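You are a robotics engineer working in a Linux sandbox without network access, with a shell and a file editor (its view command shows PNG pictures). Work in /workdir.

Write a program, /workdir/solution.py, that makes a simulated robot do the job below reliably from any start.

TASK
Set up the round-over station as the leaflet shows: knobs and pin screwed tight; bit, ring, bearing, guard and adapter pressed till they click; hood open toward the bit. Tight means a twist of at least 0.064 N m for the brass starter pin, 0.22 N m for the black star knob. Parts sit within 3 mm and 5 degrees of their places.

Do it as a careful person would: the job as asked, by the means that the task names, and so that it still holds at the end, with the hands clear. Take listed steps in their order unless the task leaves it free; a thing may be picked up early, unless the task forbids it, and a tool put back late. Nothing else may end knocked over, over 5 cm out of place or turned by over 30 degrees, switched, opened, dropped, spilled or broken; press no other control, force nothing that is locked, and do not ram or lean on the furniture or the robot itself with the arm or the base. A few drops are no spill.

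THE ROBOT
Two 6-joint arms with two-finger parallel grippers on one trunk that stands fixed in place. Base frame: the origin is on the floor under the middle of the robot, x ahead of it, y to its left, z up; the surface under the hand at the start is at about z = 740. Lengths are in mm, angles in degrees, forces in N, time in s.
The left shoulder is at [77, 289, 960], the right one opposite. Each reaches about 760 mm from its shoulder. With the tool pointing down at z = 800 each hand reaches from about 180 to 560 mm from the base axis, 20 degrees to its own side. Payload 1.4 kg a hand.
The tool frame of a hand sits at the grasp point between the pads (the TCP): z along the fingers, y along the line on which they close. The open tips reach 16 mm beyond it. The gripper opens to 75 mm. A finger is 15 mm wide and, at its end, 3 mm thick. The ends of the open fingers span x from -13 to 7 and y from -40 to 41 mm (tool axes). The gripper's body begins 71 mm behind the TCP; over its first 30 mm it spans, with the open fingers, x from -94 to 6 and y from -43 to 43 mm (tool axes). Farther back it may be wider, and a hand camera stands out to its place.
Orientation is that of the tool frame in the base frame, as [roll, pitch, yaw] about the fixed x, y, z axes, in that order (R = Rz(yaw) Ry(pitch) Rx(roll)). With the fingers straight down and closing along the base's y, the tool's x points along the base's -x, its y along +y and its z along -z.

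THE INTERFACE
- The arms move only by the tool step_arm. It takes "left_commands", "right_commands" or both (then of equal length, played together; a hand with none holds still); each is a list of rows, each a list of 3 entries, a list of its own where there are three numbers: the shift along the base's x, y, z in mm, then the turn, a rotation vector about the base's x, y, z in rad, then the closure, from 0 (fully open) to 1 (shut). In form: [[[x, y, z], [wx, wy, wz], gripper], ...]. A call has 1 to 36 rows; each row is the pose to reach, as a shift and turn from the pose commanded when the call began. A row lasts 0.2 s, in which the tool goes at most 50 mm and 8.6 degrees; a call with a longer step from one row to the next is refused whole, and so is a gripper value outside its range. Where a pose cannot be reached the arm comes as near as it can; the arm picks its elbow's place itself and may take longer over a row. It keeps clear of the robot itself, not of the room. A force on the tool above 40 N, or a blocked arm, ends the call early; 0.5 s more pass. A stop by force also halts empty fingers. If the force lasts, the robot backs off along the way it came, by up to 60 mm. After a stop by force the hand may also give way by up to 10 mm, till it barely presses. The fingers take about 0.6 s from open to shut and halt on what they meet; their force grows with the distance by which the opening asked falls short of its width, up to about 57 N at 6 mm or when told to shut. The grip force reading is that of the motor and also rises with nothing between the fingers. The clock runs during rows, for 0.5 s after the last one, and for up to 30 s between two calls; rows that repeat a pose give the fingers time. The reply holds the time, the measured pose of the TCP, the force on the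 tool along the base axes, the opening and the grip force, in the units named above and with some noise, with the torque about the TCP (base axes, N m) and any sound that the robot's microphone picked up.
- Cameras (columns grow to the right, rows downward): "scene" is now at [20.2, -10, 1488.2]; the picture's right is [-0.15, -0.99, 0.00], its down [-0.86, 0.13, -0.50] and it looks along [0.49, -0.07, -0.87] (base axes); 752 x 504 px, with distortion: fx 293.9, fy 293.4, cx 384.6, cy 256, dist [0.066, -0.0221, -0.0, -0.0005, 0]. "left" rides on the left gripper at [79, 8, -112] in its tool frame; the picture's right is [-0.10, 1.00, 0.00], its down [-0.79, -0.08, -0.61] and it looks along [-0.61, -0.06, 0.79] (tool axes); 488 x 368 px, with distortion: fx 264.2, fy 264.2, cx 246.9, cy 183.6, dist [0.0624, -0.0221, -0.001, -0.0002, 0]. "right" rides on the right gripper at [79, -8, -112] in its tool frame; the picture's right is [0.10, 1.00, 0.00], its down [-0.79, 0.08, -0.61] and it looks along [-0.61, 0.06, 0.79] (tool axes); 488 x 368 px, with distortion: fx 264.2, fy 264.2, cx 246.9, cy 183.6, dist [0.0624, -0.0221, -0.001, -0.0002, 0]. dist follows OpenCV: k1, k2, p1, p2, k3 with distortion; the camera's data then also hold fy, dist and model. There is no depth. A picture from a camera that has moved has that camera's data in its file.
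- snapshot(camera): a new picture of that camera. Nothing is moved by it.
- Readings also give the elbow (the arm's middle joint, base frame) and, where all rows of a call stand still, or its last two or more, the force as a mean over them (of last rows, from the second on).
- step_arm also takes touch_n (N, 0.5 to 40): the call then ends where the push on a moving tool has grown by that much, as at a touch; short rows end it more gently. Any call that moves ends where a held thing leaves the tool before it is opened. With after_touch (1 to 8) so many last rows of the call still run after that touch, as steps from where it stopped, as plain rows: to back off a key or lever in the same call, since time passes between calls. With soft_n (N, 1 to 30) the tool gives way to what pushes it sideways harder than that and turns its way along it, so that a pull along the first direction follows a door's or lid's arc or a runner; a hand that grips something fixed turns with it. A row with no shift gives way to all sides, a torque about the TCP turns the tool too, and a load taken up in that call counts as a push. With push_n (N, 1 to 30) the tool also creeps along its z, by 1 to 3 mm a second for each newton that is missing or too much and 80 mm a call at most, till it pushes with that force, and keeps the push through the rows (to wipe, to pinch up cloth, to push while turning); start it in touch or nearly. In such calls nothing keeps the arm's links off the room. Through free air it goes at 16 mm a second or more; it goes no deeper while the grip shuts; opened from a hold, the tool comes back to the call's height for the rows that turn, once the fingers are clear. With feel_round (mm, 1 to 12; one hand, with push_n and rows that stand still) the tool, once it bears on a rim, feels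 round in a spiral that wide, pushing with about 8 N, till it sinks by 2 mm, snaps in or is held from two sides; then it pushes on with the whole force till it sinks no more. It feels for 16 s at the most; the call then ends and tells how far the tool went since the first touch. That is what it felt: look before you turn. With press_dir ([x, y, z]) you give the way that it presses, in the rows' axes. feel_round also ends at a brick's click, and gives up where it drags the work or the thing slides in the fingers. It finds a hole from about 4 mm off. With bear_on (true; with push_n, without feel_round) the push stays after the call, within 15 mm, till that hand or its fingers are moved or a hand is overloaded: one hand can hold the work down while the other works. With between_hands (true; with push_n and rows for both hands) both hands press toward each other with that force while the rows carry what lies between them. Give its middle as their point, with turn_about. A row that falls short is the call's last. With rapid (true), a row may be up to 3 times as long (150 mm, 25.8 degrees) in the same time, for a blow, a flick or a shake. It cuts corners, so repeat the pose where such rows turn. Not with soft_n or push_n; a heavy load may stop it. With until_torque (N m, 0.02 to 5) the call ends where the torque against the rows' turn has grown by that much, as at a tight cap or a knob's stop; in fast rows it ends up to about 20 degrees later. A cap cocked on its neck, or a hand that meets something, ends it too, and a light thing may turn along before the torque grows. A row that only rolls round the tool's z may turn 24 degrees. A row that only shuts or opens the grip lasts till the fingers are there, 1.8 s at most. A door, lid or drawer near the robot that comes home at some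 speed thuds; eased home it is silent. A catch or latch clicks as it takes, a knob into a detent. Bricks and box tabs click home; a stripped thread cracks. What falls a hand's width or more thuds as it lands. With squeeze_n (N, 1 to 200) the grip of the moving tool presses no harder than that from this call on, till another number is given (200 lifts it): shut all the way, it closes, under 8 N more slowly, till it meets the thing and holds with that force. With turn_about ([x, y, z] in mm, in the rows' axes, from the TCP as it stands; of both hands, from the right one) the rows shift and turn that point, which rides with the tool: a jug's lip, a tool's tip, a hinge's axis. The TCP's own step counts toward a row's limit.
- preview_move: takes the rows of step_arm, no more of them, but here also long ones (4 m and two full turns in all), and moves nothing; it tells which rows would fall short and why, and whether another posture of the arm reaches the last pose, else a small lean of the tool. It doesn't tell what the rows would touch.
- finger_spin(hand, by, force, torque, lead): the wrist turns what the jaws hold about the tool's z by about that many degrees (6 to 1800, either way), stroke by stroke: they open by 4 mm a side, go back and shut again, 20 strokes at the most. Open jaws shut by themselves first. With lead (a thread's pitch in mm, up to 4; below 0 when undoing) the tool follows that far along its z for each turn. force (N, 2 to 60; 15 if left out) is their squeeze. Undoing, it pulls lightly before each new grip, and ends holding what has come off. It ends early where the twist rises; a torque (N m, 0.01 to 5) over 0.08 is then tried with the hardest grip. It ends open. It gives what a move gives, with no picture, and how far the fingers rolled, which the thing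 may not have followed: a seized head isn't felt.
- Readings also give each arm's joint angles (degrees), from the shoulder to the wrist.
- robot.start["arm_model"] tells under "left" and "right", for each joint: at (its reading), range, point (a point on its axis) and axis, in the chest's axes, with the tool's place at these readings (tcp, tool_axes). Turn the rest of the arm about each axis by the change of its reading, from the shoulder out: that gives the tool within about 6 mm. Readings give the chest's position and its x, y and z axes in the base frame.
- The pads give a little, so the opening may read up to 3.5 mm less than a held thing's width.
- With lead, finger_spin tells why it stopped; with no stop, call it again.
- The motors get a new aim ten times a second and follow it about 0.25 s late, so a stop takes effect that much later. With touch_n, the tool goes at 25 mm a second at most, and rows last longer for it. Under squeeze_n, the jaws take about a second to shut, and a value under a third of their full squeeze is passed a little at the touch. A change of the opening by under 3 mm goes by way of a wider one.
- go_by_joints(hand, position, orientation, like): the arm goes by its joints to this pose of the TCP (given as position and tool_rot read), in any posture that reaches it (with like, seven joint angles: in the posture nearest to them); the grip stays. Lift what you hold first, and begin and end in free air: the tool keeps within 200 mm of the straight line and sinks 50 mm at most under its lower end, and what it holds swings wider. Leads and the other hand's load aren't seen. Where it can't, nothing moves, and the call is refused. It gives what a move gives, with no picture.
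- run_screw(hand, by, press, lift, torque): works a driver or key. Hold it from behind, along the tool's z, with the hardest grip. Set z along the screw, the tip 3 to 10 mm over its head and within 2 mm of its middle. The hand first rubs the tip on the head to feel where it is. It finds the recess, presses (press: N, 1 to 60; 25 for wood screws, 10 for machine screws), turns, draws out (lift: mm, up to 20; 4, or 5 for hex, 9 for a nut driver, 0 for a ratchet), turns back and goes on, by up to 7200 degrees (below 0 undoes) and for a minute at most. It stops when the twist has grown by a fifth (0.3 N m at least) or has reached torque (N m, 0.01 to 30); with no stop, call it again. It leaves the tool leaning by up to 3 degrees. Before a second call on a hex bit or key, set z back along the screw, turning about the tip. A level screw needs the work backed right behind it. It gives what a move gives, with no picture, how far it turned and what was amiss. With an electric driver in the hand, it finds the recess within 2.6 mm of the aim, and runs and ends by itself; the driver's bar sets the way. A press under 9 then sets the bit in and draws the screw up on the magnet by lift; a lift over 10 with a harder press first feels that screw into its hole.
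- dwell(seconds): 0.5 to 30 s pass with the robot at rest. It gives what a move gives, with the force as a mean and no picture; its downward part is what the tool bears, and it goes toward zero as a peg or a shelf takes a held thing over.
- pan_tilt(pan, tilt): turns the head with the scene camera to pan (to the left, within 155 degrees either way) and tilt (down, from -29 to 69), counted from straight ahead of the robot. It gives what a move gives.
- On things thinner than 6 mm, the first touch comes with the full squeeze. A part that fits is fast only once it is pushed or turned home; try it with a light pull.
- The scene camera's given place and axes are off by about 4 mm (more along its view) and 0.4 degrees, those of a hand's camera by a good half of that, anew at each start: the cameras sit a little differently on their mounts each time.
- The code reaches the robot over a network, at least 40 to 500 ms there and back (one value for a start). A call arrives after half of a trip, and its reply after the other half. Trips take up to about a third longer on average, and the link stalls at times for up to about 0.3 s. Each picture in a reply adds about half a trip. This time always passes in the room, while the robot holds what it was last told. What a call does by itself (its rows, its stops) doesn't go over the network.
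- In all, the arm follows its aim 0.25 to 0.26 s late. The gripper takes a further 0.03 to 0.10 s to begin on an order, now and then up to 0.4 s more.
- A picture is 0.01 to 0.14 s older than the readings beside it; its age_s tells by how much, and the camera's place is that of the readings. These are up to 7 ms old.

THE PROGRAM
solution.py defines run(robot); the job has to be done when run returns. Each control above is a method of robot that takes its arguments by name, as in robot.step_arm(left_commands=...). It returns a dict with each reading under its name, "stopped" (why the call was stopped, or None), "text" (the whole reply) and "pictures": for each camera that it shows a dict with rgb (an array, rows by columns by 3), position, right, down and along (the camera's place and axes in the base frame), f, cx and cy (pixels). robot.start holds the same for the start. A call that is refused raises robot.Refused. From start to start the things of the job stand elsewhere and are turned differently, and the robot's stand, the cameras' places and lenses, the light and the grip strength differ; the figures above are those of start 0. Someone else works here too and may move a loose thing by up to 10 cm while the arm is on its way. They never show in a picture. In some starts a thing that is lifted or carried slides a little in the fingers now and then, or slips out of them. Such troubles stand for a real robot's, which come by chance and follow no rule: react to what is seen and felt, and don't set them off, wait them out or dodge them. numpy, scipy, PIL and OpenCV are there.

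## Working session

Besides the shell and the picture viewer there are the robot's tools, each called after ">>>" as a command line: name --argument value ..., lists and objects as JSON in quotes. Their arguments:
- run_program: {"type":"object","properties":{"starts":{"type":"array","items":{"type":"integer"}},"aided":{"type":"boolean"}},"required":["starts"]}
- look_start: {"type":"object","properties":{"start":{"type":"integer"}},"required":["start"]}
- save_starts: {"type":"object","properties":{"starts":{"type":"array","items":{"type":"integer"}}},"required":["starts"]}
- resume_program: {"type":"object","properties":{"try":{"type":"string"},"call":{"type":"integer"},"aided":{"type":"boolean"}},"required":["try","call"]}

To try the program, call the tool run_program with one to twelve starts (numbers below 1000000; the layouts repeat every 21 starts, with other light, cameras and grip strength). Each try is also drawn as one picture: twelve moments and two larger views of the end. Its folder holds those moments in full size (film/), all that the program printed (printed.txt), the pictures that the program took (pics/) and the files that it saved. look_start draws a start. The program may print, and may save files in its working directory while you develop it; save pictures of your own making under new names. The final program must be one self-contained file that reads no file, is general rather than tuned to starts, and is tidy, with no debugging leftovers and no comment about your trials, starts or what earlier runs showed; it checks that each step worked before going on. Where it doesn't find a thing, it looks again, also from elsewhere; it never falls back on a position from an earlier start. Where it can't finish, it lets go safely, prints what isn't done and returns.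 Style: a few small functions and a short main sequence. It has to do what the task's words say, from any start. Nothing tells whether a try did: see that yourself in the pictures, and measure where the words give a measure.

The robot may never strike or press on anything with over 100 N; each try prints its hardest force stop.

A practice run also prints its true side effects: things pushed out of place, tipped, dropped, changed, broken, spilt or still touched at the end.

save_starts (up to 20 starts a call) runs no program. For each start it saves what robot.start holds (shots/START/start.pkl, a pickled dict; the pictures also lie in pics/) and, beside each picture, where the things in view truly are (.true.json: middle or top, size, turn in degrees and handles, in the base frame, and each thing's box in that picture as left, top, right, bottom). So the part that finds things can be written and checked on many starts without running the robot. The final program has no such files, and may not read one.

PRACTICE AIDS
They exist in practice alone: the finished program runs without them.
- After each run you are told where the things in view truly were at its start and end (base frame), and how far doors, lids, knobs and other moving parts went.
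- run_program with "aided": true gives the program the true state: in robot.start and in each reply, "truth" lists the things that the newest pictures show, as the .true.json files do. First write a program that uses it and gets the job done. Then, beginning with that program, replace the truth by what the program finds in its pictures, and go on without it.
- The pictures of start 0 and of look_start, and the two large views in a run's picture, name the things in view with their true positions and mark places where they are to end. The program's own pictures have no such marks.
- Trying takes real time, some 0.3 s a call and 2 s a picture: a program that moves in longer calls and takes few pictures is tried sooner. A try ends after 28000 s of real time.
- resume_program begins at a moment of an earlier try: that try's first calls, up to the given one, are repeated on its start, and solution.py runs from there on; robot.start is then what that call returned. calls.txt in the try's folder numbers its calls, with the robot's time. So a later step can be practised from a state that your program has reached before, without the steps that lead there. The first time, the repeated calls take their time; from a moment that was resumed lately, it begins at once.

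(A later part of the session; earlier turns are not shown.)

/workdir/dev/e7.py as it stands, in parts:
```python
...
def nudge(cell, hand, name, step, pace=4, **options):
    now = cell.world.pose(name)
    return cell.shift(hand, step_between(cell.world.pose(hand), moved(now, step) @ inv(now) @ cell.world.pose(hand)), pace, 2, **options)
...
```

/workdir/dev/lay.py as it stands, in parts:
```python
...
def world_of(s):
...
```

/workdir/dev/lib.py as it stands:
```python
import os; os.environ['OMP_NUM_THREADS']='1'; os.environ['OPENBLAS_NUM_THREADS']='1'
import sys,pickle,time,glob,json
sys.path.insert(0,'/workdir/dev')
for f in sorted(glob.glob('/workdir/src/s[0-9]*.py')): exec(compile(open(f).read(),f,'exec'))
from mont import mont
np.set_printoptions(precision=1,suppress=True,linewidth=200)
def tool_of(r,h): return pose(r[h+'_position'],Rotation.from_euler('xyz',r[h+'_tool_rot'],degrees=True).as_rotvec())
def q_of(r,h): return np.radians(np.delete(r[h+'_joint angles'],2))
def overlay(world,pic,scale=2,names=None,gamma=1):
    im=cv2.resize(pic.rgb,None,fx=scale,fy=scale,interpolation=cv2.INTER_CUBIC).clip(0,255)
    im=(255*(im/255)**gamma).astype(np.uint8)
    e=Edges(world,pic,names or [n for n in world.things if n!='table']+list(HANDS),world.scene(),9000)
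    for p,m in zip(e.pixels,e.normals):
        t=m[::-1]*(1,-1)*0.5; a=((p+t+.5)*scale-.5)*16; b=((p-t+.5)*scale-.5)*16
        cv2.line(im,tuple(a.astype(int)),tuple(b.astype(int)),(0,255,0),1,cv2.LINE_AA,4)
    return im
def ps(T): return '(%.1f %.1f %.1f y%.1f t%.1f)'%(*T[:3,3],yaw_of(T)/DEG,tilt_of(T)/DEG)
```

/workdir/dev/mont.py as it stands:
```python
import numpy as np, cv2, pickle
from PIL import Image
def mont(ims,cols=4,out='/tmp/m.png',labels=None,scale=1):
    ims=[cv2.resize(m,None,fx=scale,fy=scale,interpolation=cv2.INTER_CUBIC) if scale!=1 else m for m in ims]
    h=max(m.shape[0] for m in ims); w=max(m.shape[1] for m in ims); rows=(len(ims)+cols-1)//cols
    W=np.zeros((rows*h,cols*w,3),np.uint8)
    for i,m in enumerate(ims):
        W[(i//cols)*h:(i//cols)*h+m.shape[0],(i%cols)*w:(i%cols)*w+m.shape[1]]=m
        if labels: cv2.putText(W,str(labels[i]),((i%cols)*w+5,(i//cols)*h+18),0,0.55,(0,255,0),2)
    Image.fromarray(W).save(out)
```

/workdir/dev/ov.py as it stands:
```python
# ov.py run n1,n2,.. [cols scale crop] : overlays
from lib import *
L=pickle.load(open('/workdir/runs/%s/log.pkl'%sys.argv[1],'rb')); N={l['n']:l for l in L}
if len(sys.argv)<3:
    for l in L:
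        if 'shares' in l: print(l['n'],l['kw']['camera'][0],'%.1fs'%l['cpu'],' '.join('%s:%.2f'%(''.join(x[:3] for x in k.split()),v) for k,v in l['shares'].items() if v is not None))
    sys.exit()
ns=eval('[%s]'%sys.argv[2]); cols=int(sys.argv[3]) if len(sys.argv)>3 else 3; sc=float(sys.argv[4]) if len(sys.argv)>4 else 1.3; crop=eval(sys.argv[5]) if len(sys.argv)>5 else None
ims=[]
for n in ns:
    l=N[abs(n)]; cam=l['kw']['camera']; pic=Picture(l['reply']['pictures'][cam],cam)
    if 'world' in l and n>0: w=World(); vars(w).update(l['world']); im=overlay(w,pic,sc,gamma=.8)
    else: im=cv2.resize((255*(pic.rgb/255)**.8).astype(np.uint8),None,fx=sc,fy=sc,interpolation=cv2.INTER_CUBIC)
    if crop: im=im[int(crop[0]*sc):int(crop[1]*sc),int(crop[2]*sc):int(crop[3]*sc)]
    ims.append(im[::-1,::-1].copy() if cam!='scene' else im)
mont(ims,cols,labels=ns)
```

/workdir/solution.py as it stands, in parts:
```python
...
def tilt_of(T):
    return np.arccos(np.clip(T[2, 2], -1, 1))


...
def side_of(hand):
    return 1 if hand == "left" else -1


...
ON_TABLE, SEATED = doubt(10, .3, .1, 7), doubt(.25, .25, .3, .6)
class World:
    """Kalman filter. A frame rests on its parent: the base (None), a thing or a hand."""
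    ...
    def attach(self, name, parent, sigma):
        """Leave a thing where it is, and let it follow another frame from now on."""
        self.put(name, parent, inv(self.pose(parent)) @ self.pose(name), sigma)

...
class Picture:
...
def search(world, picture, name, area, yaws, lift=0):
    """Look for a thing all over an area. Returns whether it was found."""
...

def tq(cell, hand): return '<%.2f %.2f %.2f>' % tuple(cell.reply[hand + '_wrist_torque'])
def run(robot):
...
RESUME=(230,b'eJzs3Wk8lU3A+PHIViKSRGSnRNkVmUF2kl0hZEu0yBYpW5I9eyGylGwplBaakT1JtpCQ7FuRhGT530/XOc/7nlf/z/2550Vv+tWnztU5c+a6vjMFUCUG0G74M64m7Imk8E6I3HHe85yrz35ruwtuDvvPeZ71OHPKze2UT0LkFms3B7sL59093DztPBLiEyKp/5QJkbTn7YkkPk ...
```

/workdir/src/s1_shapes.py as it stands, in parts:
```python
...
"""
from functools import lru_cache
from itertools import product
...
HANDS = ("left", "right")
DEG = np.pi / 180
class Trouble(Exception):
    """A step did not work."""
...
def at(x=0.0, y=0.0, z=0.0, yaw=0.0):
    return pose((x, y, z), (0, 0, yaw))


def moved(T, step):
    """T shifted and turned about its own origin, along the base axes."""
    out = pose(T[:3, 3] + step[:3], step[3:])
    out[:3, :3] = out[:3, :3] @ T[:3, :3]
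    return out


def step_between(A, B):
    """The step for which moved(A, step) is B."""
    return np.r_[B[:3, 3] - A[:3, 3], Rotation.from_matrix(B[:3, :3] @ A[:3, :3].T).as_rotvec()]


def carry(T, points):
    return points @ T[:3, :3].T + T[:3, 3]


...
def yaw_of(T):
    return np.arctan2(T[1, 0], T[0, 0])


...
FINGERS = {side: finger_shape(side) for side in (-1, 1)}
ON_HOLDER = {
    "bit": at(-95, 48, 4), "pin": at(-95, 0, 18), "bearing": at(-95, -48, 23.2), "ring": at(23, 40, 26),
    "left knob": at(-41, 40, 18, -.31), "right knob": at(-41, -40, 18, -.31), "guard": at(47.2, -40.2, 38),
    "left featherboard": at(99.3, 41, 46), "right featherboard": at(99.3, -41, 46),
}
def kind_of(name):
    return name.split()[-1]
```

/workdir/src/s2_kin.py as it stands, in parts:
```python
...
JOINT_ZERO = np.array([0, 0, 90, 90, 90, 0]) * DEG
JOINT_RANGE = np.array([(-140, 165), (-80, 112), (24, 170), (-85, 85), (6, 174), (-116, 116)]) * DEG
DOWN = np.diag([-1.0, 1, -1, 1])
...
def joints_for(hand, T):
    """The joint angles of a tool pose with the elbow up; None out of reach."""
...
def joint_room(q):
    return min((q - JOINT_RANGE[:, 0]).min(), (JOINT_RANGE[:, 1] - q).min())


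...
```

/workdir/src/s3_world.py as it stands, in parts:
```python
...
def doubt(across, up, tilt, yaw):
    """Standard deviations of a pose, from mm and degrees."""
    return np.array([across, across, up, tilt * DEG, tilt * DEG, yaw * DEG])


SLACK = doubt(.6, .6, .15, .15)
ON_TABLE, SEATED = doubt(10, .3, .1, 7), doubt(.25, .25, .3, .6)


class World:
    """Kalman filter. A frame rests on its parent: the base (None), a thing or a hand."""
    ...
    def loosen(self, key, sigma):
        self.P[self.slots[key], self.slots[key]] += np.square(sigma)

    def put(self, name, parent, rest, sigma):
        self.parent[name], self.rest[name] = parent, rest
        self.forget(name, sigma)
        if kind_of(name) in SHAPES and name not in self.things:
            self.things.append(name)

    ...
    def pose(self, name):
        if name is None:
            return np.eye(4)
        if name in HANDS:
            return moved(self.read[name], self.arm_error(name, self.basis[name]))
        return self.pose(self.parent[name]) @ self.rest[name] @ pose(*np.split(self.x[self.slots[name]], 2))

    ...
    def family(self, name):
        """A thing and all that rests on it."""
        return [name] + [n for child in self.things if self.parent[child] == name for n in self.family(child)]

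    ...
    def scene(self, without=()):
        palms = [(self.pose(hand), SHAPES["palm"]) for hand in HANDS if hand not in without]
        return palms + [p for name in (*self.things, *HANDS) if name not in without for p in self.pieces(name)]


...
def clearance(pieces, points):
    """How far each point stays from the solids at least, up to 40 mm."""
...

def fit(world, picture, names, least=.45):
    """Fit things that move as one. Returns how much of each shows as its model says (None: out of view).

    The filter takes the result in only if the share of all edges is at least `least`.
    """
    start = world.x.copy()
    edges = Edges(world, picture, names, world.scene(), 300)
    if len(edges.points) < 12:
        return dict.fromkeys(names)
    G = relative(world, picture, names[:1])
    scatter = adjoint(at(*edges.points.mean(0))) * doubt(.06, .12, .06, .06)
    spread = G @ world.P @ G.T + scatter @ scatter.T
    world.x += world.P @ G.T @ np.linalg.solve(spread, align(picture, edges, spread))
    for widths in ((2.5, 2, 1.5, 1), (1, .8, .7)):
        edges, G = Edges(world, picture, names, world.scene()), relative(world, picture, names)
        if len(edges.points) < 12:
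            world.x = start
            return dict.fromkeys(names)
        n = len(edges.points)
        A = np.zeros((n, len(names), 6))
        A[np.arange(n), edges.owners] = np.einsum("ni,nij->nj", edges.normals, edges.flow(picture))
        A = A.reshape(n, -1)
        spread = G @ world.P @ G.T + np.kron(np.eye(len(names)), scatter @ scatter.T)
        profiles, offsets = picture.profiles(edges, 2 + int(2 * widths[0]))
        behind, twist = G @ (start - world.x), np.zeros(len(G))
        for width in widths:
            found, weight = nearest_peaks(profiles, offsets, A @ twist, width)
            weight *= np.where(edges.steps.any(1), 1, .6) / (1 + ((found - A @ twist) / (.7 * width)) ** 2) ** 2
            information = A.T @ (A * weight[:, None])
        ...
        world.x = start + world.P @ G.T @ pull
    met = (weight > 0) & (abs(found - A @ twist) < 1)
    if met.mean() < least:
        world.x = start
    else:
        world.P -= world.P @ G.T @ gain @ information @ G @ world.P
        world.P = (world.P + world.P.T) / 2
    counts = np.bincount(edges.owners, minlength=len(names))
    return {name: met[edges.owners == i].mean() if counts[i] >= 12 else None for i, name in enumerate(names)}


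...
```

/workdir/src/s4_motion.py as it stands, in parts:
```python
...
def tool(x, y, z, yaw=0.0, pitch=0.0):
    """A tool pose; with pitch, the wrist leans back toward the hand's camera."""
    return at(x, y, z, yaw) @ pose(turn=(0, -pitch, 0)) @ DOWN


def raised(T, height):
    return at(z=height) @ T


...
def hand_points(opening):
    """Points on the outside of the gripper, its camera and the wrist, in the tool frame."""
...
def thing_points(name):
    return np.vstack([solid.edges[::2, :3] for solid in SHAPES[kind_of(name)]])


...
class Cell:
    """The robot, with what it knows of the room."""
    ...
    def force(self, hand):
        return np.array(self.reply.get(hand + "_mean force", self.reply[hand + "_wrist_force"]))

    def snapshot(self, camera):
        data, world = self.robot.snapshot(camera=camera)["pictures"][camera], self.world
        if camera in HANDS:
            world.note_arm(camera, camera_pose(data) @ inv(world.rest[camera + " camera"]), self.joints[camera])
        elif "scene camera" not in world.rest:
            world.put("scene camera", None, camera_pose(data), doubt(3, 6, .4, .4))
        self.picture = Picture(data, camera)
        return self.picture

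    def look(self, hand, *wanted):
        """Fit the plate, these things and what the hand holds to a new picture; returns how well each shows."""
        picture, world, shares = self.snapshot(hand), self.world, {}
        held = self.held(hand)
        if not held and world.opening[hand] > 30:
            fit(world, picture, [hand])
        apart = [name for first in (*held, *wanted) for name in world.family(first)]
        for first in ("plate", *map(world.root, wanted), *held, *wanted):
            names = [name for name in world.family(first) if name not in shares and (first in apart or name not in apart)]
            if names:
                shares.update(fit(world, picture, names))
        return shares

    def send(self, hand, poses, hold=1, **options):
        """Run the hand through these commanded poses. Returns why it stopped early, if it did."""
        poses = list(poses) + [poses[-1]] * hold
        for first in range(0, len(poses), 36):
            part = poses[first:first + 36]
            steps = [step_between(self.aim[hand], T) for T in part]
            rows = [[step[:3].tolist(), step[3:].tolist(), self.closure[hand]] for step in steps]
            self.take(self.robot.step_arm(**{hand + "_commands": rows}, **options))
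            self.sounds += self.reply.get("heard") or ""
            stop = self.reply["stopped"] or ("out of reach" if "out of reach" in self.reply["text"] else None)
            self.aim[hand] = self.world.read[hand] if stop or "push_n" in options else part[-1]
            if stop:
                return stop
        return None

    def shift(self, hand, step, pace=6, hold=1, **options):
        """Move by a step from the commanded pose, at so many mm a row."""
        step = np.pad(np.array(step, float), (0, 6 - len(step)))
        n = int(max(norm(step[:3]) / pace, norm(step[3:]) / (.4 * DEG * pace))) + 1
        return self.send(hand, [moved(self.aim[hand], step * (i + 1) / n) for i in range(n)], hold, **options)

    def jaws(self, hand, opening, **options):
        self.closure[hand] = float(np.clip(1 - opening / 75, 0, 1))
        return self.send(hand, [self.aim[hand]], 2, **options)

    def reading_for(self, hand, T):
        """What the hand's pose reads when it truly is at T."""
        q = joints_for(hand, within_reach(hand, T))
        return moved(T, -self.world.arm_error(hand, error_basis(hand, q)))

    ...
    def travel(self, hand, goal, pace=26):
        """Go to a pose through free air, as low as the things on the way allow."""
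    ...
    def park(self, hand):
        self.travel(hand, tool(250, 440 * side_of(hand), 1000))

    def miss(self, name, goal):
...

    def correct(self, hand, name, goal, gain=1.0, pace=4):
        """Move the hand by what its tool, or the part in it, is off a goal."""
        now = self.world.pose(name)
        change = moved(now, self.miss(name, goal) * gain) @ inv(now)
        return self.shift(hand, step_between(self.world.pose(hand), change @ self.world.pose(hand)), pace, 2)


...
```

```bash
cd /workdir; python3 - <<'E'
p='src/s4_motion.py'; s=open(p).read()
old=s[s.index("    def look(self"):s.index("    def send(self")]
new='''    def look(self, hand, *wanted):
        """Fit the plate, these things and what the hand holds to a new picture; returns how well each shows."""
        picture, world, shares = self.snapshot(hand), self.world, {}
        held = self.held(hand)
        if not held and world.opening[hand] > 30:
            fit(world, picture, [hand])
        apart = [name for first in (*held, *wanted) for name in world.family(first)]
        for first in dict.fromkeys(("plate", *map(world.root, wanted), *held, *wanted)):
            names = [name for name in world.family(first) if first in apart or name not in apart]
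            if first == "plate":
                shares.update(fit_wider(world, picture, names, hand + " slack", 3 * SLACK))
            else:
                shares.update(fit_wider(world, picture, names, first, SLID if first in held else NUDGED))
        return shares

'''
s=s.replace(old,new)
s=s[:s.index("    def correct(self")]+'''    def nudge(self, hand, name, step, pace=4, **options):
        """Move the hand so that its tool, or the part in it, makes a step."""
        now, grip = self.world.pose(name), self.world.pose(hand)
        return self.shift(hand, step_between(grip, moved(now, step) @ inv(now) @ grip), pace, 2, **options)
'''
s=s.replace('''        data, world = self.robot.snapshot(camera=camera)["pictures"][camera], self.world
''','''        reply, world = self.robot.snapshot(camera=camera), self.world
        data, self.sounds = reply["pictures"][camera], self.sounds + (reply.get("heard") or "")
''')
open(p,'w').write(s)

p='src/s3_world.py'; s=open(p).read()
s=s.replace('''ON_TABLE, SEATED = doubt(10, .3, .1, 7), doubt(.25, .25, .3, .6)
''','''ON_TABLE, SEATED = doubt(10, .3, .1, 7), doubt(.25, .25, .3, .6)
NUDGED, SLID = doubt(4, 1, 1, 4), doubt(3, 3, 6, 3)
SEEN = .45
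''')
s=s.replace('''def fit(world, picture, names, least=.45):
    """Fit things that move as one. Returns how much of each shows as its model says (None: out of view).

    The filter takes the result in only if the share of all edges is at least `least`.
    """''','''def fit(world, picture, names, least=SEEN):
    """Fit things that move as one. Returns how much of each shows as its model says (nan: out of view).

    The filter takes the result in only if the share of all edges is at least `least`; else all shares are 0.
    """''')
s=s.replace("return dict.fromkeys(names)","return dict.fromkeys(names, np.nan)")
s=s.replace('''        world.x = start
    else:
        world.P -= world.P @ G.T @ gain @ information @ G @ world.P
        world.P = (world.P + world.P.T) / 2
''','''        world.x = start
        return dict.fromkeys(names, 0.0)
    world.P -= world.P @ G.T @ gain @ information @ G @ world.P
    world.P = (world.P + world.P.T) / 2
''')
s=s.replace('''if counts[i] >= 12 else None for i, name in enumerate(names)}
''','''if counts[i] >= 12 else np.nan for i, name in enumerate(names)}


def fit_wider(world, picture, names, key, sigma):
    """Fit; where the match is weak, try also with more doubt about one frame and keep the better."""
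    before = world.x.copy(), world.P.copy()
    shares = fit(world, picture, names)
    if not shares[names[0]] < .62:
        return shares
    narrow, (world.x, world.P) = (world.x, world.P), before
    world.loosen(key, sigma)
    wide = fit(world, picture, names)
    if wide[names[0]] > shares[names[0]] + .1:
        return wide
    world.x, world.P = narrow
    return shares
''')
open(p,'w').write(s)
p='src/s2_kin.py'; s=open(p).read()
s=s.replace("(-116, 116)","(-119, 119)")
open(p,'w').write(s)
E
cat > src/s5_plan.py <<'E'


# ---------------------------------------------------------------- the leaflet's steps, and how to grip for them

class Place:
    """Where a part rests on a base. It meets its guide `entry` higher, coming from `aside` along x."""

    def __init__(self, base, rest, entry=0.0, aside=0.0, short=0.0):
        self.base, self.rest, self.entry, self.aside, self.short = base, rest, entry, aside, short


SEATS = {
    "bit": Place("plate", at(0, 0, -33.8), 22.4),
    "ring": Place("plate", at(0, 0, -6.4), 6.4, short=4),
    "bearing": Place("bit", at(0, 0, 40.3), 9.1),
    "pin": Place("plate", at(-50, -65), 9, short=6),
    "fence": Place("plate", at(68), 15.5),
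    "left knob": Place("plate", at(68, 100, 5.7), 9.8, short=6),
    "right knob": Place("plate", at(68, -100, 5.7), 9.8, short=6),
    "hood": Place("fence", at(-13.5), 5.7, aside=5),
    "adapter": Place("hood", at(0, 0, 35.1), 19),
    "right featherboard": Place("fence", at(-50.8, -92, 49.9), 9, aside=-4),
    "left featherboard": Place("fence", at(-50.8, 92, 49.9), 9, aside=-4),
    "guard": Place("fence", at(-50.8, 0, 49.9), 9),
}
CLICKS = ("bit", "ring", "bearing", "adapter", "guard")
TWISTS = {"pin": .18, "knob": .42}
ROUND = ("bit", "ring", "bearing", "pin", "knob", "adapter")


class Grip:
    """Where the fingers take a part, in its frame: their width, and how low their tips go."""

    def __init__(self, width, low, yaws, pad=7, x=0, ys=(0,)):
        self.width, self.low, self.yaws, self.pad, self.x, self.ys = width, low, yaws, pad, x, ys
        self.wide, self.loose = round(min(75, width + 16)), round(width + 8)

    def tool_on_part(self, yaw, pitch, y):
        T = tool(self.x, y, 0, yaw, pitch) @ at(-.5 + .36 * self.pad, 0, -16 + .93 * self.pad)
        return raised(T, self.low - carry(T, FINGERS[1][0].corners)[:, 2].min())


def degrees(first, last, gap):
    return np.arange(first, last + .1, gap) * DEG


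ALL_ROUND, SQUARE, PITCHES = degrees(-180, 168, 12), degrees(0, 180, 180), degrees(-20, 50, 5)
GRIPS = {
    "bit": [Grip(32.4, 27.5, np.r_[degrees(-70, -40, 15), degrees(110, 140, 15)], 4)],
    "ring": [Grip(55.4, 2.5, ALL_ROUND, 2)],
    "bearing": [Grip(19, .5, ALL_ROUND, 4)],
    "pin": [Grip(13.6, 13, ALL_ROUND, 8)],
    "knob": [Grip(32, 39, degrees(18, 342, 36), 9)],
    "adapter": [Grip(34.4, 28, ALL_ROUND, 9)],
    "hood": [Grip(31.6, 38, ALL_ROUND, 8)],
    "fence": [Grip(18, 29, SQUARE + 90 * DEG, 11, -50.8, (0, -15, 15, -30, 30))],
    "featherboard": [Grip(22.2, 12, SQUARE, 8), Grip(16.2, 12, SQUARE + 90 * DEG, 8)],
    "guard": [Grip(50, 4, SQUARE, 7), Grip(17.1, 6, SQUARE + 90 * DEG, 6)],
}
Move = namedtuple("Move", "cost name hand grip hold place end")


def strain(hand, T, obstacles, opening, lifts=(0, 45)):
    """How awkward a tool pose is, with the lifts over it: infinite if out of reach or in collision."""
    room = np.inf
    for lift in lifts[::-1]:
        q = joints_for(hand, raised(T, lift))
        if q is None or abs(q[5]) > 113 * DEG:
            return np.inf
        room = min(room, joint_room(q) / DEG)
    gap = clearance(obstacles, carry(T, hand_points(opening))).min()
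    return np.inf if gap < -.5 else 6 / (gap + 1.5) + 12 / (room + 2) + .3 * abs(q[4] - np.pi / 2)


def easiest_move(world, name, start, place):
    """The easiest way to take a part at a pose and set it in a place; None if there is none."""
    kind, obstacles, best = kind_of(name), world.scene([*world.family(name), *HANDS]), None
    base = world.pose(place.base) @ at(z=place.short)
    ends = [place.rest @ at(yaw=yaw) for yaw in (ALL_ROUND if kind in ROUND else [0])]
    for pitch, grip, hand in product(sorted(PITCHES, key=lambda pitch: abs(pitch - 8 * DEG)), GRIPS[kind], HANDS):
        for y in grip.ys:
            least = abs(pitch - 8 * DEG) / (12 * DEG) + abs(y) / 30
            if best and least + .7 > best.cost:
                continue
            holds = [grip.tool_on_part(yaw, pitch, y) for yaw in grip.yaws]
            takes = np.array([strain(hand, start @ hold, obstacles, grip.wide) for hold in holds])
            for i in takes.argsort()[:1 if kind in ROUND else None]:
                if np.isfinite(takes[i]):
                    sets = np.array([strain(hand, base @ end @ holds[i], obstacles, grip.loose) for end in ends])
                    cost = least + takes[i] + sets.min()
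                    if kind in TWISTS and place is SEATS[name]:
                        cost += 25 / max(np.isfinite(sets).sum() - 3, .1)
                    if cost < (best.cost if best else 40):
                        best = Move(cost, name, hand, grip, holds[i], place, ends[sets.argmin()])
    return best


def stopovers(world, name):
    """Places where a part can be set down to be gripped anew."""
    if name in ON_HOLDER and kind_of(name) != "knob":
        twins = [SEATS[other] for other in SEATS if other != name and kind_of(other) == kind_of(name)]
        places = [Place("holder", ON_HOLDER[name], 14), *twins]
    elif name == "fence":
        x, y = world.pose(name)[:2, 3]
        places = [Place("table", at(a, b, 0, yaw_of(world.pose(name)) - turn))
                  for a, b, turn in product(np.arange(330, x + 20, 30), (y + 10, y + 40, y + 70), degrees(0, 30, 15))]
    else:
        places = [Place("table", at(x, y)) for x, y in product((270, 320), range(-200, 201, 50))]
    others = world.scene(["table", *world.family(name), *HANDS])
    points = lambda place: carry(world.pose(place.base) @ place.rest, thing_points(name))
    return [place for place in places if clearance(others, points(place)).min() > (12 if place.base == "table" else -2)]


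def next_move(world, name):
    """The move into the part's seat or, if no grip serves for that, to a stopover."""
    start, seat = world.pose(name), SEATS[name]
    direct = easiest_move(world, name, start, seat)
    if direct:
        return direct
    pairs = []
    for place in stopovers(world, name):
        second = easiest_move(world, name, world.pose(place.base) @ place.rest, seat)
        first = second and easiest_move(world, name, start, place)
        if first:
            pairs.append((first.cost + second.cost, first))
    if not pairs:
        raise Trouble(f"no grip brings the {name} to its place")
    return min(pairs, key=lambda pair: pair[0])[1]
E
sed -i 's/^from functools import lru_cache/from collections import namedtuple\nfrom functools import lru_cache/' src/s1_shapes.py
cd dev; python3 - <<'E'
s=open('lay.py').read()
s=s[:s.index('GOAL=')]+'''def short(n): return ''.join(x[:3] for x in n.split())
if __name__=='__main__':
  for s in eval(sys.argv[1]):
    w=world_of(s); out=[]; t=time.time(); only=sys.argv[2].split(',') if len(sys.argv)>2 else None
    for n,seat in SEATS.items():
        if n not in w.things: out.append(n+' ?'); w.put(n,seat.base,seat.rest,SEATED); continue
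        for k in range(3):
            if only and kind_of(n) not in only: break
            try: m=next_move(w,n)
            except Trouble: out.append(short(n)+' XXX'); break
            A,B=w.pose(n)@m.hold@DOWN,w.pose(m.place.base)@m.end@m.hold@DOWN
            out.append('%s %s%.0f p%.0f %.0f>%.0f'%(short(n),m.hand[0],m.cost,np.arcsin(A[2,0])/DEG,yaw_of(A)/DEG,yaw_of(B)/DEG)+('' if m.place is seat else ' via %s %.0f,%.0f'%(m.place.base,*m.end[:2,3])))
            w.put(n,m.place.base,m.end,SEATED)
            if m.place is seat: break
        w.put(n,seat.base,seat.rest,SEATED)
    print(s,' | '.join(out),'%.0fs'%(time.time()-t),flush=True)
'''
open('lay.py','w').write(s)
E
(python3 lay.py 'range(0,10)' > /tmp/a.txt & python3 lay.py 'range(10,20)' > /tmp/b.txt; wait); cat /tmp/a.txt /tmp/b.txt
```

```text
0 bit l6 p15 -33>-40 | rin l5 p10 7>-36 | bea l3 p10 19>-36 | pin l4 p15 -17>-48 | fen r1 p10 4>-11 via table 330,-312 | fen r5 p-15 -11>-90 | lefkno l4 p15 7>-18 | rigkno r6 p35 43>18 | hoo r2 p15 12>0 | ada r6 p20 15>36 | rigfea l5 p40 -83>-90 | leffea l2 p10 -83>-90 | gua l3 p20 7>0 29s
1 bit l7 p25 -44>-52 | rin l6 p25 -16>-48 | bea r3 p10 80>36 | pin r4 p20 56>12 | fen r2 p5 -6>-90 | lefkno r6 p35 68>30 | rigkno r4 p20 32>6 | hoo r2 p10 -6>0 | ada r2 p10 -4>24 | rigfea r6 p50 -4>0 | leffea l3 p20 -94>-90 | gua r5 p35 -4>0 14s
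2 bit l7 p25 -58>-40 | rin l6 p25 -18>-36 | bea r4 p30 54>36 | pin r6 p40 54>24 | fen r3 p5 -2>-90 | lefkno l7 p45 -18>-30 | rigkno r6 p35 54>6 | hoo r2 p20 20>0 | ada r3 p20 1>24 | rigfea l4 p25 -18>0 via fence -51,92 | rigfea r5 p35 90>90 | leffea l4 p25 -18>0 | gua l5 p40 -18>0 11s
3 bit l6 p10 105>-43 | rin l5 p10 -8>-36 | bea l3 p10 -8>-36 | pin l4 p15 4>-48 | fen r1 p10 2>-28 via table 330,-341 | fen r5 p-15 -28>-90 | lefkno l4 p20 -20>-18 | rigkno r7 p45 52>18 | hoo r2 p15 25>0 | ada r3 p25 15>36 | rigfea l5 p40 -20>0 | leffea l4 p25 -20>0 | gua l3 p20 -20>0 18s
4 bit l6 p15 -37>-40 | rin l5 p10 3>-36 | bea l3 p10 15>-36 | pin l4 p15 -9>-48 | fen r1 p10 -0>-15 via table 330,-312 | fen r5 p-15 -15>-90 | lefkno l4 p20 3>-18 | rigkno r7 p45 39>18 | hoo r2 p15 25>12 | adapter ? | rigfea l5 p40 3>0 | leffea l4 p25 3>0 | gua l3 p20 3>0 30s
5 bit l6 p15 -31>-40 | rin l5 p10 9>-36 | bea l3 p10 -63>-36 | pin l4 p15 -15>-48 | fen r6 p-15 -1>-90 | lefkno l4 p15 9>-18 | rigkno r5 p30 45>18 | hoo r2 p15 -24>0 | ada r3 p20 54>36 | rigfea l5 p40 -81>-90 | leffea l2 p10 -81>-90 | gua l3 p20 9>0 14s
6 bit l7 p25 -46>-40 | rin l6 p25 -6>-36 | bea r4 p30 54>36 | pin r6 p40 54>24 | fen r3 p5 -3>-90 | lefkno l7 p45 -6>-30 | rigkno r6 p40 30>6 | hoo r2 p20 10>12 | ada r3 p20 93>24 | rigfea l4 p30 -6>0 via fence -51,92 | rigfea r5 p35 90>90 | leffea l4 p30 -6>0 | gua l5 p40 -6>0 12s
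7 bit l7 p25 -38>-52 | rin l6 p25 -10>-48 | bea r3 p15 26>36 | pin r5 p25 50>12 | fen r2 p5 2>-90 | lefkno r7 p40 38>30 | rigkno r5 p25 38>6 | hoo r2 p10 8>0 | ada r2 p15 -2>24 | rigfea l4 p25 2>0 via fence -51,92 | rigfea r3 p10 90>90 | leffea l4 p20 2>0 | gua l5 p40 2>0 13s
8 bit l6 p15 -38>-40 | rin l5 p10 2>-36 | bea l3 p10 -70>-36 | pin l4 p15 -22>-48 | fen r1 p10 -4>-19 via table 330,-332 | fen r5 p-15 -19>-90 | lefkno l4 p15 -70>-18 | rigkno r5 p25 38>18 | hoo r2 p15 20>12 | ada r3 p20 96>36 | rigfea l5 p40 -88>-90 | leffea l2 p10 -88>-90 | gua l3 p20 2>0 17s
9 bit l6 p15 -43>-40 | rin l5 p10 -3>-36 | bea l3 p10 9>-36 | pin l4 p15 -15>-48 | fen r1 p10 2>-13 via table 330,-301 | fen r5 p-15 -13>-90 | lefkno l4 p15 -3>-18 | rigkno r5 p30 69>18 | hoo r2 p15 -21>0 | ada r2 p15 10>36 | rigfea l5 p40 -93>-90 | leffea l2 p10 -93>-90 | gua l4 p20 -3>0 19s
10 bit l6 p15 -34>-40 | rin l5 p10 6>-36 | bea l3 p10 18>-36 | pin l4 p15 -6>-48 | fen r1 p10 -4>-19 via table 330,-326 | fen r5 p-15 -19>-90 | lefkno l4 p20 6>-18 | rigkno r6 p40 42>18 | hoo r2 p15 20>12 | ada r3 p15 91>36 | rigfea l5 p40 6>0 | leffea l3 p20 6>0 | gua l3 p20 6>0 21s
11 bit l6 p15 -52>-40 | rin l5 p10 -0>-36 | bea l3 p10 -0>-36 | pin l4 p15 12>-48 | fen r1 p10 -5>-20 via table 330,-325 | fen r5 p-15 -20>-90 | lefkno l4 p15 -12>-18 | rigkno r6 p35 60>18 | hoo r2 p15 20>0 | ada r2 p15 9>36 | rigfea l5 p40 -12>0 | leffea l2 p10 -102>-90 | gua l3 p20 -12>0 21s
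12 bit l6 p15 -43>-28 | rin l6 p15 9>-36 | bea l3 p15 -3>-36 | pin l4 p15 -15>-48 | fen r1 p10 -5>-35 via table 330,-216 | fen l4 p35 -35>-90 | lefkno l6 p25 -3>-18 | rigkno l13 p45 -3>-30 | hoo r3 p30 14>12 | ada r4 p30 17>36 | rigfea l5 p40 -3>0 | leffea l4 p25 -3>0 | gua l3 p20 -3>0 23s
13 bit l6 p15 -31>-40 | rin l5 p10 9>-36 | bea l3 p10 21>-36 | pin l4 p15 -3>-48 | fen r7 p-15 -0>-90 | lefkno l4 p20 9>-18 | rigkno r7 p45 45>18 | hoo r2 p15 -27>0 | ada r2 p15 1>36 | rigfea l5 p40 -81>-90 | leffea l3 p15 9>0 | gua l3 p20 9>0 13s
14 bit l6 p15 -40>-40 | rin l5 p10 0>-36 | bea l3 p10 12>-36 | pin l4 p15 -12>-48 | fen r1 p10 -2>-17 via table 330,-317 | fen r5 p-15 -17>-90 | lefkno l4 p20 0>-18 | rigkno r8 p50 36>18 | hoo r2 p15 -32>0 | ada r2 p15 10>36 | rigfea l5 p40 0>0 | leffea l4 p25 0>0 | gua l3 p20 0>0 20s
15 bit l7 p25 -35>-52 | rin l6 p25 -19>-48 | bea r3 p15 29>36 | pin r4 p20 53>12 | fen r3 p10 1>-90 | lefkno r6 p40 41>30 | rigkno r5 p25 41>6 | hoo r2 p10 -3>0 | ada r2 p10 -4>24 | rigfea l4 p30 5>0 via fence -51,92 | rigfea r3 p10 90>90 | leffea l4 p25 5>0 | gua l5 p40 5>0 13s
16 bit l7 p25 -62>-40 | rin l6 p25 -10>-36 | bea r4 p25 62>36 | pin r5 p35 50>24 | fen r5 p10 7>-90 | lefkno l7 p45 -58>-30 | rigkno r6 p30 50>6 | hoo r2 p20 35>0 | ada r4 p30 15>24 | rigfea r9 p40 68>90 | leffea l4 p25 -22>0 | gua l5 p40 -22>0 12s
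17 bit l7 p25 -26>-40 | rin l6 p25 -10>-36 | bea r3 p20 50>36 | pin r5 p25 50>24 | fen r2 p20 -3>-18 via table 420,-358 | fen r3 p0 -18>-90 | lefkno l7 p45 -22>-30 | rigkno r6 p35 50>6 | hoo r3 p20 -13>12 | adapter ? | rigfea l4 p30 14>0 via fence -51,92 | rigfea r5 p35 90>90 | leffea l4 p25 14>0 | gua l5 p40 14>0 34s
18 bit l6 p15 -41>-40 | rin l5 p10 -1>-36 | bea l3 p10 11>-36 | pin l4 p15 -13>-48 | fen r1 p10 -9>-24 via table 330,-330 | fen r5 p-15 -24>-90 | lefkno l4 p20 -1>-18 | rigkno r6 p40 35>18 | hoo r2 p15 29>0 | ada r3 p15 5>36 | rigfea l5 p40 -1>0 | leffea l3 p20 -1>0 | gua l3 p20 -1>0 10s
19 bit l6 p15 -42>-40 | rin l5 p10 -2>-36 | bea l3 p10 10>-36 | pin l4 p15 -14>-48 | fen r1 p10 -7>-22 via table 330,-334 | fen r5 p-15 -22>-90 | lefkno l4 p15 -2>-18 | rigkno r5 p30 34>18 | hoo r2 p15 36>0 | ada r2 p15 7>36 | rigfea l5 p40 -92>-90 | leffea l2 p10 -92>-90 | gua l4 p20 -2>0 25s
```

```bash
cd /workdir; cat > src/s6_job.py <<'E'


# ---------------------------------------------------------------- finding things

WHERE = {
    "plate": ((330, 600, -250, 150), degrees(-20, 20, 5), 39.8),
    "leaflet": ((560, 850, -400, 200), degrees(-21, 21, 3), 0),
    "holder": ((300, 650, 0, 460), degrees(-45, 45, 5), 0),
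    "fence": ((280, 700, -580, -150), degrees(50, 130, 4), 0),
    "adapter": ((220, 720, -520, 100), [0], 0),
    "hood": ((200, 680, -520, 100), degrees(-45, 45, 15), 0),
}


def survey(cell):
    for hand in HANDS:
        cell.park(hand)
    cell.take(cell.robot.pan_tilt(pan=0, tilt=60))
    picture = cell.snapshot("scene")
    for name, where in WHERE.items():
        cell.world.put(name, None, at(), ON_TABLE)
        for part in ON_HOLDER if name == "holder" else ():
            cell.world.put(part, name, ON_HOLDER[part], SEATED)
        search(cell.world, picture, name, *where)


def locate(cell, name):
    for hand in HANDS:
        cell.park(hand)
    root = cell.world.root(name)
    if root not in WHERE or root == "plate":
        raise Trouble("lost " + name)
    search(cell.world, cell.snapshot("scene"), root, *WHERE[root])


def sight(cell, hand, name):
    if not cell.look(hand, name)[name] >= SEEN:
        raise Trouble(f"the {name} is not where it should be")


# ---------------------------------------------------------------- taking and placing

def lower(cell, hand, name, goal, stop, slow, most=6):
    """Steer the tool or its part down to `stop` over a goal, gently below `slow`. Returns the height reached."""
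    for _ in range(30):
        miss = cell.miss(name, goal())
        if -miss[2] < stop + 1 or cell.force(hand)[2] > most or "snap" in cell.sounds:
            break
        stride = min(-miss[2] - stop + .3, max(3, .7 * (-miss[2] - slow)))
        step = miss * (.9 if norm(miss[:2]) > 3 else .6)
        cell.nudge(hand, name, np.r_[step[:2], -stride, step[3:]], max(1.6, stride / 3))
    return -cell.miss(name, goal())[2]


def ease(cell, hand):
    """Take the push off what the hand bears on."""
    if cell.force(hand)[2] > 5:
        cell.shift(hand, (0, 0, cell.force(hand)[2] / 2), 3, 2)


def take(cell, move):
    world, name, hand = cell.world, move.name, move.hand
    goal = lambda: world.pose(name) @ move.hold
    cell.park(HANDS[hand == "left"])
    cell.closure[hand], cell.sounds = 1 - move.grip.wide / 75, ""
    cell.travel(hand, raised(goal(), 48))
    sight(cell, hand, name)
    lower(cell, hand, hand, goal, 22, 0)
    sight(cell, hand, name)
    if lower(cell, hand, hand, goal, 0, -2) > 3:
        raise Trouble(f"the fingers met something beside the {name}")
    cell.jaws(hand, 0)
    if not -5 < world.opening[hand] - move.grip.width < 3:
        raise Trouble(f"the fingers missed the {name}")
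    world.attach(name, hand, doubt(1.2, 1, 2, 4))
    cell.shift(hand, (0, 0, 40), 5, 2)
    sight(cell, hand, name)


def wiggle(cell, hand, radius):
    """Circle on a rim under a light push, so that the part finds its guide."""
    turns = np.linspace(0, 2 * np.pi, 13)[1:]
    cell.send(hand, [at(radius * np.cos(a), radius * np.sin(a)) @ cell.aim[hand] for a in turns] + [cell.aim[hand]], 2)


def insert(cell, move):
    world, name, hand, place = cell.world, move.name, move.hand, move.place
    goal = lambda: world.pose(place.base) @ move.end
    beside = lambda: world.pose(place.base) @ at(place.aside) @ move.end
    cell.travel(hand, raised(beside(), place.entry + 30) @ inv(world.pose(name)) @ world.pose(hand), 20)
    sight(cell, hand, name)
    lower(cell, hand, name, beside, place.entry + 12, 0)
    sight(cell, hand, name)
    stop = place.short if name == "ring" else -4
    for radius in (1.5, 2.5, 3.5):
        if lower(cell, hand, name, goal, stop, place.entry + 2) > place.short + 1.2:
            sight(cell, hand, name)
        if -cell.miss(name, goal())[2] < place.short + 1.5 or "snap" in cell.sounds:
            return
        wiggle(cell, hand, radius)
    raise Trouble(f"the {name} does not go in")


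def press(cell, hand, name, goal):
    lower(cell, hand, name, goal, -8, 9, 30)
    if "snap" not in cell.sounds:
        raise Trouble("no click was heard")


def let_go(cell, move):
    world, name, hand = cell.world, move.name, move.hand
    ease(cell, hand)
    off = inv(world.pose(move.place.base) @ move.end) @ world.pose(name)
    world.put(name, move.place.base, move.end @ at(yaw=yaw_of(off)), doubt(1, 1, 1.5, 2))
    cell.jaws(hand, world.opening[hand] + 10)


def press_ring(cell, move):
    """Push it flush with the fingertips."""
    cell.shift(move.hand, (0, 0, 14), 5, 2)
    cell.jaws(move.hand, 43)
    goal = lambda: cell.world.pose("plate") @ raised(move.end, 6.4 - move.grip.low) @ move.hold
    press(cell, move.hand, move.hand, goal)


def leave(cell, move):
    """Lift the hand off a part and check that it sits in its place."""
    world, name, place = cell.world, move.name, move.place
    cell.shift(move.hand, (0, 0, 40), 6, 2)
    sight(cell, move.hand, name)
    rest = inv(world.pose(place.base)) @ world.pose(name)
    off = step_between(move.end, rest)
    if place.base != "table":
        if norm(off[:3]) > 3 or tilt_of(rest) > 5 * DEG:
            raise Trouble(f"the {name} does not sit in its place")
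        world.put(name, place.base, move.end @ at(yaw=off[5] * (kind_of(name) in ROUND)), SEATED)


# ---------------------------------------------------------------- screwing

def stroke_range(cell, hand, tool_at, now, obstacles, opening):
    """The lowest and highest angle, about the present one, at which the hand may hold a screw."""
    ends = []
    for way in (-1, 1):
        angles = now + way * degrees(0, 120, 4)
        free = [np.isfinite(strain(hand, tool_at(a, 3), obstacles, opening, (-3, 12))) for a in angles[1:]]
        ends.append(angles[max(0, np.argmin(free + [False]) - 2)])
    middle = np.clip(np.mean(ends), now - 60 * DEG, now + 60 * DEG)
    return max(ends[0], middle - 65 * DEG), min(ends[1], middle + 65 * DEG)


def screw(cell, move):
    """Turn a part down its thread, stroke by stroke, until the twist on it is high enough."""
    world, name, hand = cell.world, move.name, move.hand
    axis, hold = world.pose(move.place.base) @ move.place.rest, inv(world.pose(name)) @ world.pose(hand)
    tool_at = lambda angle, height: axis @ at(z=height, yaw=angle) @ hold
    angle_now = lambda near: near + yaw_of(at(yaw=-near) @ inv(axis) @ world.pose(hand) @ inv(hold))

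    def swing(first, last, height, **options):
        angles = np.linspace(first, last, int(abs(last - first) / (7 * DEG)) + 2)[1:]
        return cell.send(hand, [cell.reading_for(hand, tool_at(a, height)) for a in angles], 2, **options)

    angle, height = angle_now(0), move.place.short
    low, high = stroke_range(cell, hand, tool_at, angle, world.scene([name, *HANDS]), move.grip.loose)
    for _ in range(int(9 * 2 * np.pi / (high - low))):
        first, stopped = angle, swing(angle, low, height - 2.5, until_torque=.07)
        angle = angle_now(low) if stopped else low
        while stopped and angle > low:
            angle -= 2.5 * DEG
            swing(angle + DEG, angle, height - 1.5)
            if cell.reply[hand + "_wrist_torque"][2] > TWISTS[kind_of(name)]:
                swing(angle, angle_now(angle) + .5 * DEG, height)
                return
        height = max(0, height - (first - angle) / (2 * np.pi))
        world.attach(name, move.place.base, SEATED)
        cell.jaws(hand, move.grip.loose + 2)
        swing(angle, high, height)
        cell.jaws(hand, 0)
        world.attach(name, hand, doubt(1, 1, 1, 3))
        angle = high
    raise Trouble(f"the {name} does not get tight")


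# ---------------------------------------------------------------- the job

def carry_out(cell, move):
    name, final = move.name, move.place is SEATS[move.name]
    take(cell, move)
    insert(cell, move)
    if final and kind_of(name) in TWISTS:
        screw(cell, move)
    elif final and name in CLICKS and name != "ring":
        press(cell, move.hand, name, lambda: cell.world.pose(move.place.base) @ move.end)
    let_go(cell, move)
    if final and name == "ring":
        press_ring(cell, move)
    leave(cell, move)
    return final


def mount(cell, name):
    for _ in range(3):
        if carry_out(cell, next_move(cell.world, name)):
            return


def run(robot):
    cell = Cell(robot)
    survey(cell)
    for name in SEATS:
        mount(cell, name)
    for hand in HANDS:
        cell.park(hand)
E
python3 - <<'E'
p='/workdir/src/s4_motion.py'; s=open(p).read()
s=s.replace('''        self.travel(hand, tool(250, 440 * side_of(hand), 1000))
''','''        aside = tool(250, 440 * side_of(hand), 1000)
        if norm(self.miss(hand, aside)[:3]) > 30:
            self.travel(hand, aside)
''')
s=s.replace('''                shares.update(fit_wider(world, picture, names, first, SLID if first in held else NUDGED))''','''                shares.update(fit_wider(world, picture, names, first, SLID if first in held else NUDGED))''')
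open(p,'w').write(s)
E
cat > dev/debug.py <<'E'


# ======== development harness
import pickle, time, zlib, base64, traceback, sys
np.set_printoptions(precision=1, suppress=True, linewidth=200)
LOG = []; NCALL = [0]; OUT = open('trace.txt', 'w'); CELL = []
def ps(T): return '(%.1f %.1f %.1f y%.1f t%.1f)' % (*T[:3, 3], yaw_of(T) / DEG, tilt_of(T) / DEG)
def ms(m): return '[%.1f %.1f %.1f|%.1f %.1f %.1f]' % (*m[:3], *m[3:] / DEG)
def fs(f): return '[%.0f %.0f %.0f]' % tuple(f)
def say(*a): print('#%d' % NCALL[0], *a, file=OUT, flush=True)
_print = print
def print(*a, **k):
    _print(*a, **k)
    if 'file' not in k: say('PRINT', *a)
class Recorder:
    def __init__(s, robot): s.robot = robot; s.start = robot.start; s.Refused = robot.Refused
    def __getattr__(s, name):
        def call(**kw):
            r = getattr(s.robot, name)(**kw); NCALL[0] += 1
            keep = dict(r); keep['pictures'] = {c: dict(p, rgb=cv2.imencode('.jpg', p['rgb'], [1, 97, cv2.IMWRITE_JPEG_SAMPLING_FACTOR, 0x111111])[1]) for c, p in (r.get('pictures') or {}).items()}
            LOG.append(dict(n=NCALL[0], call=name, kw=kw, reply=keep))
            odd = [l for l in r['text'].split('\n') if l.split(':')[0] not in r and 'joints allow' not in l] if name != 'snapshot' else []
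            odd += [k + ' ' + str(r[k])[:70] for k in ('heard', 'stopped') if r.get(k)]
            if odd: say('    !', ' / '.join(odd)[:260])
            return r
        return call
def truth_of(word):
    return ' '.join('<%d %d %d y%d t%d>' % (*t['centre'], (t['yaw'] + 270) % 360 - 180, t['tilt']) for t in (LOG[-1]['reply'].get('truth') or []) if word in t['name'].split()[-1])
def world_now(w): return dict(x=w.x.copy(), slots=dict(w.slots), rest=dict(w.rest), parent=dict(w.parent), read=dict(w.read), basis=dict(w.basis), opening=dict(w.opening), things=list(w.things))
def _after(owner, name, then, first=None):
    f = getattr(owner, name) if owner else globals()[name]
    def g(*a, **k):
        if first: first(*a, **k)
        r = f(*a, **k); then(r, *a, **k); return r
    setattr(owner, name, g) if owner else globals().__setitem__(name, g)
def _looked(shares, cell, hand, *wanted):
    w = cell.world; LOG[-1].update(world=world_now(w), shares=shares)
    say('  look', 'plate %.2f' % shares.get('plate', np.nan), *['%s %.2f %s %s' % (n, shares.get(n, np.nan), ps(w.pose(n)), truth_of(kind_of(n))) for n in wanted])
_after(Cell, 'look', _looked)
def _snapped(pic, cell, camera): LOG[-1].update(world=world_now(cell.world))
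_after(Cell, 'snapshot', _snapped)
def _nudged(r, cell, hand, name, *a, **k):
    goal = sys._getframe(2).f_locals.get('goal'); say('    v', ms(-cell.miss(name, goal())) if goal else '', fs(cell.force(hand)))
_after(Cell, 'nudge', _nudged)
def _jaws(r, cell, hand, opening, **k):
    if sys._getframe(2).f_code.co_name != 'screw' or opening == 0: say('  jaws', '%.1f' % cell.world.opening[hand], fs(cell.force(hand)))
_after(Cell, 'jaws', _jaws)
def _sent(r, cell, hand, *a, **k):
    if sys._getframe(2).f_code.co_name == 'swing' and cell.closure[hand] == 1: say('    swing', ps(cell.world.pose(hand) @ DOWN), fs(cell.force(hand)), '<%.2f %.2f %.2f>' % tuple(cell.reply[hand + '_wrist_torque']))
_after(Cell, 'send', _sent)
def _searched(r, world, picture, name, *a, **k):
    LOG[-1].update(world=world_now(world)); say('search', name, r, ps(world.pose(name)) if name in world.things else '', truth_of(kind_of(name)))
_after(None, 'search', _searched)
def _moving(cell, m):
    w = cell.world; say('MOVE', m.name, m.hand, '%.1f' % m.cost, ps(w.pose(m.name) @ m.hold @ DOWN), '>', m.place.base, ps(w.pose(m.place.base) @ m.end @ m.hold @ DOWN))
_after(None, 'carry_out', lambda *a: 0, _moving)
for _n in ('insert', 'wiggle', 'press', 'screw', 'let_go', 'leave', 'locate'):
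    if _n in globals(): _after(None, _n, lambda *a, **k: 0, lambda *a, _n=_n, **k: say(' ', _n))
STATES = {}
def checkpoint(cell, tag):
    if NCALL[0] not in STATES: STATES[NCALL[0]] = (tag, zlib.compress(pickle.dumps((vars(cell.world), {k: v for k, v in vars(cell).items() if k not in ('robot', 'world', 'picture', 'reply')})))); say('== checkpoint', tag)
_mount = mount
def mount(cell, name):
    if RESUME and list(SEATS).index(name) < list(SEATS).index(RESUME[2]): return
    if STOP == name: raise SystemError('stop')
    checkpoint(cell, name); return _mount(cell, name)
if RESUME:
    def _restore(cell, robot):
        cell.robot = robot; cell.world = World(); a, b = pickle.loads(zlib.decompress(base64.b64decode(RESUME[1])))
        vars(cell.world).update(a); vars(cell).update(b); cell.take(robot.robot.dwell(seconds=.5)); NCALL[0] = RESUME[0] + 1
    Cell.__init__ = _restore; survey = lambda cell: None
_run = run
def run(robot):
    try: _run(Recorder(robot)); say('END')
    except Exception: e = traceback.format_exc(); say(e[-700:]); _print(e[-100:])
    finally: pickle.dump(LOG, open('log.pkl', 'wb')); pickle.dump(STATES, open('states.pkl', 'wb'))
E
cat > dev/build.py <<'E'
import sys,glob,pickle,base64,os
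# build.py final | - [run tag]   env STOP=name EXTRA=file
src=''.join(open(f).read() for f in sorted(glob.glob('/workdir/src/s[0-9]*.py')))
if sys.argv[1]!='final':
    if sys.argv[1]!='-': src+='\n'+open(sys.argv[1]).read()
    src+='\nSTOP=%r\n'%os.environ.get('STOP')
    if len(sys.argv)>2:
        d=glob.glob('/workdir/runs/%s*'%sys.argv[2])[0]; S=pickle.load(open(d+'/states.pkl','rb')); n=min(k for k in S if S[k][0]==sys.argv[3]); src+='RESUME=(%d,%r,%r)\n'%(n,base64.b64encode(S[n][1]),S[n][0]); print('resume',os.path.basename(d),n)
    else: src+='RESUME=None\n'
    src+=open('/workdir/dev/debug.py').read()
compile(src,'s','exec'); open('/workdir/solution.py','w').write(src.rstrip()+'\n')
E
python3 - <<'E'
p='/workdir/dev/ov.py'; s=open(p).read()
s=s.replace("L=pickle.load(open('/workdir/runs/%s/log.pkl'%sys.argv[1],'rb')); N={l['n']:l for l in L}","L=load(sys.argv[1]); N={l['n']:l for l in L}")
s=s.replace("pic=Picture(l['reply']['pictures'][cam],cam)","pic=picture_of(l)").replace("'%.1fs'%l['cpu'],","").replace("if v is not None","if v==v")
open(p,'w').write(s)
open('/workdir/dev/lib.py','a').write('''
def load(run): return pickle.load(open(glob.glob('/workdir/runs/%s*'%run)[0]+'/log.pkl','rb'))
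def picture_of(l):
    cam=l['kw']['camera']; d=dict(l['reply']['pictures'][cam])
    if d['rgb'].ndim<3: d['rgb']=cv2.imdecode(d['rgb'],1)
    return Picture(d,cam)
''')
E
cd dev; python3 build.py -
```

```text
(no output)
```

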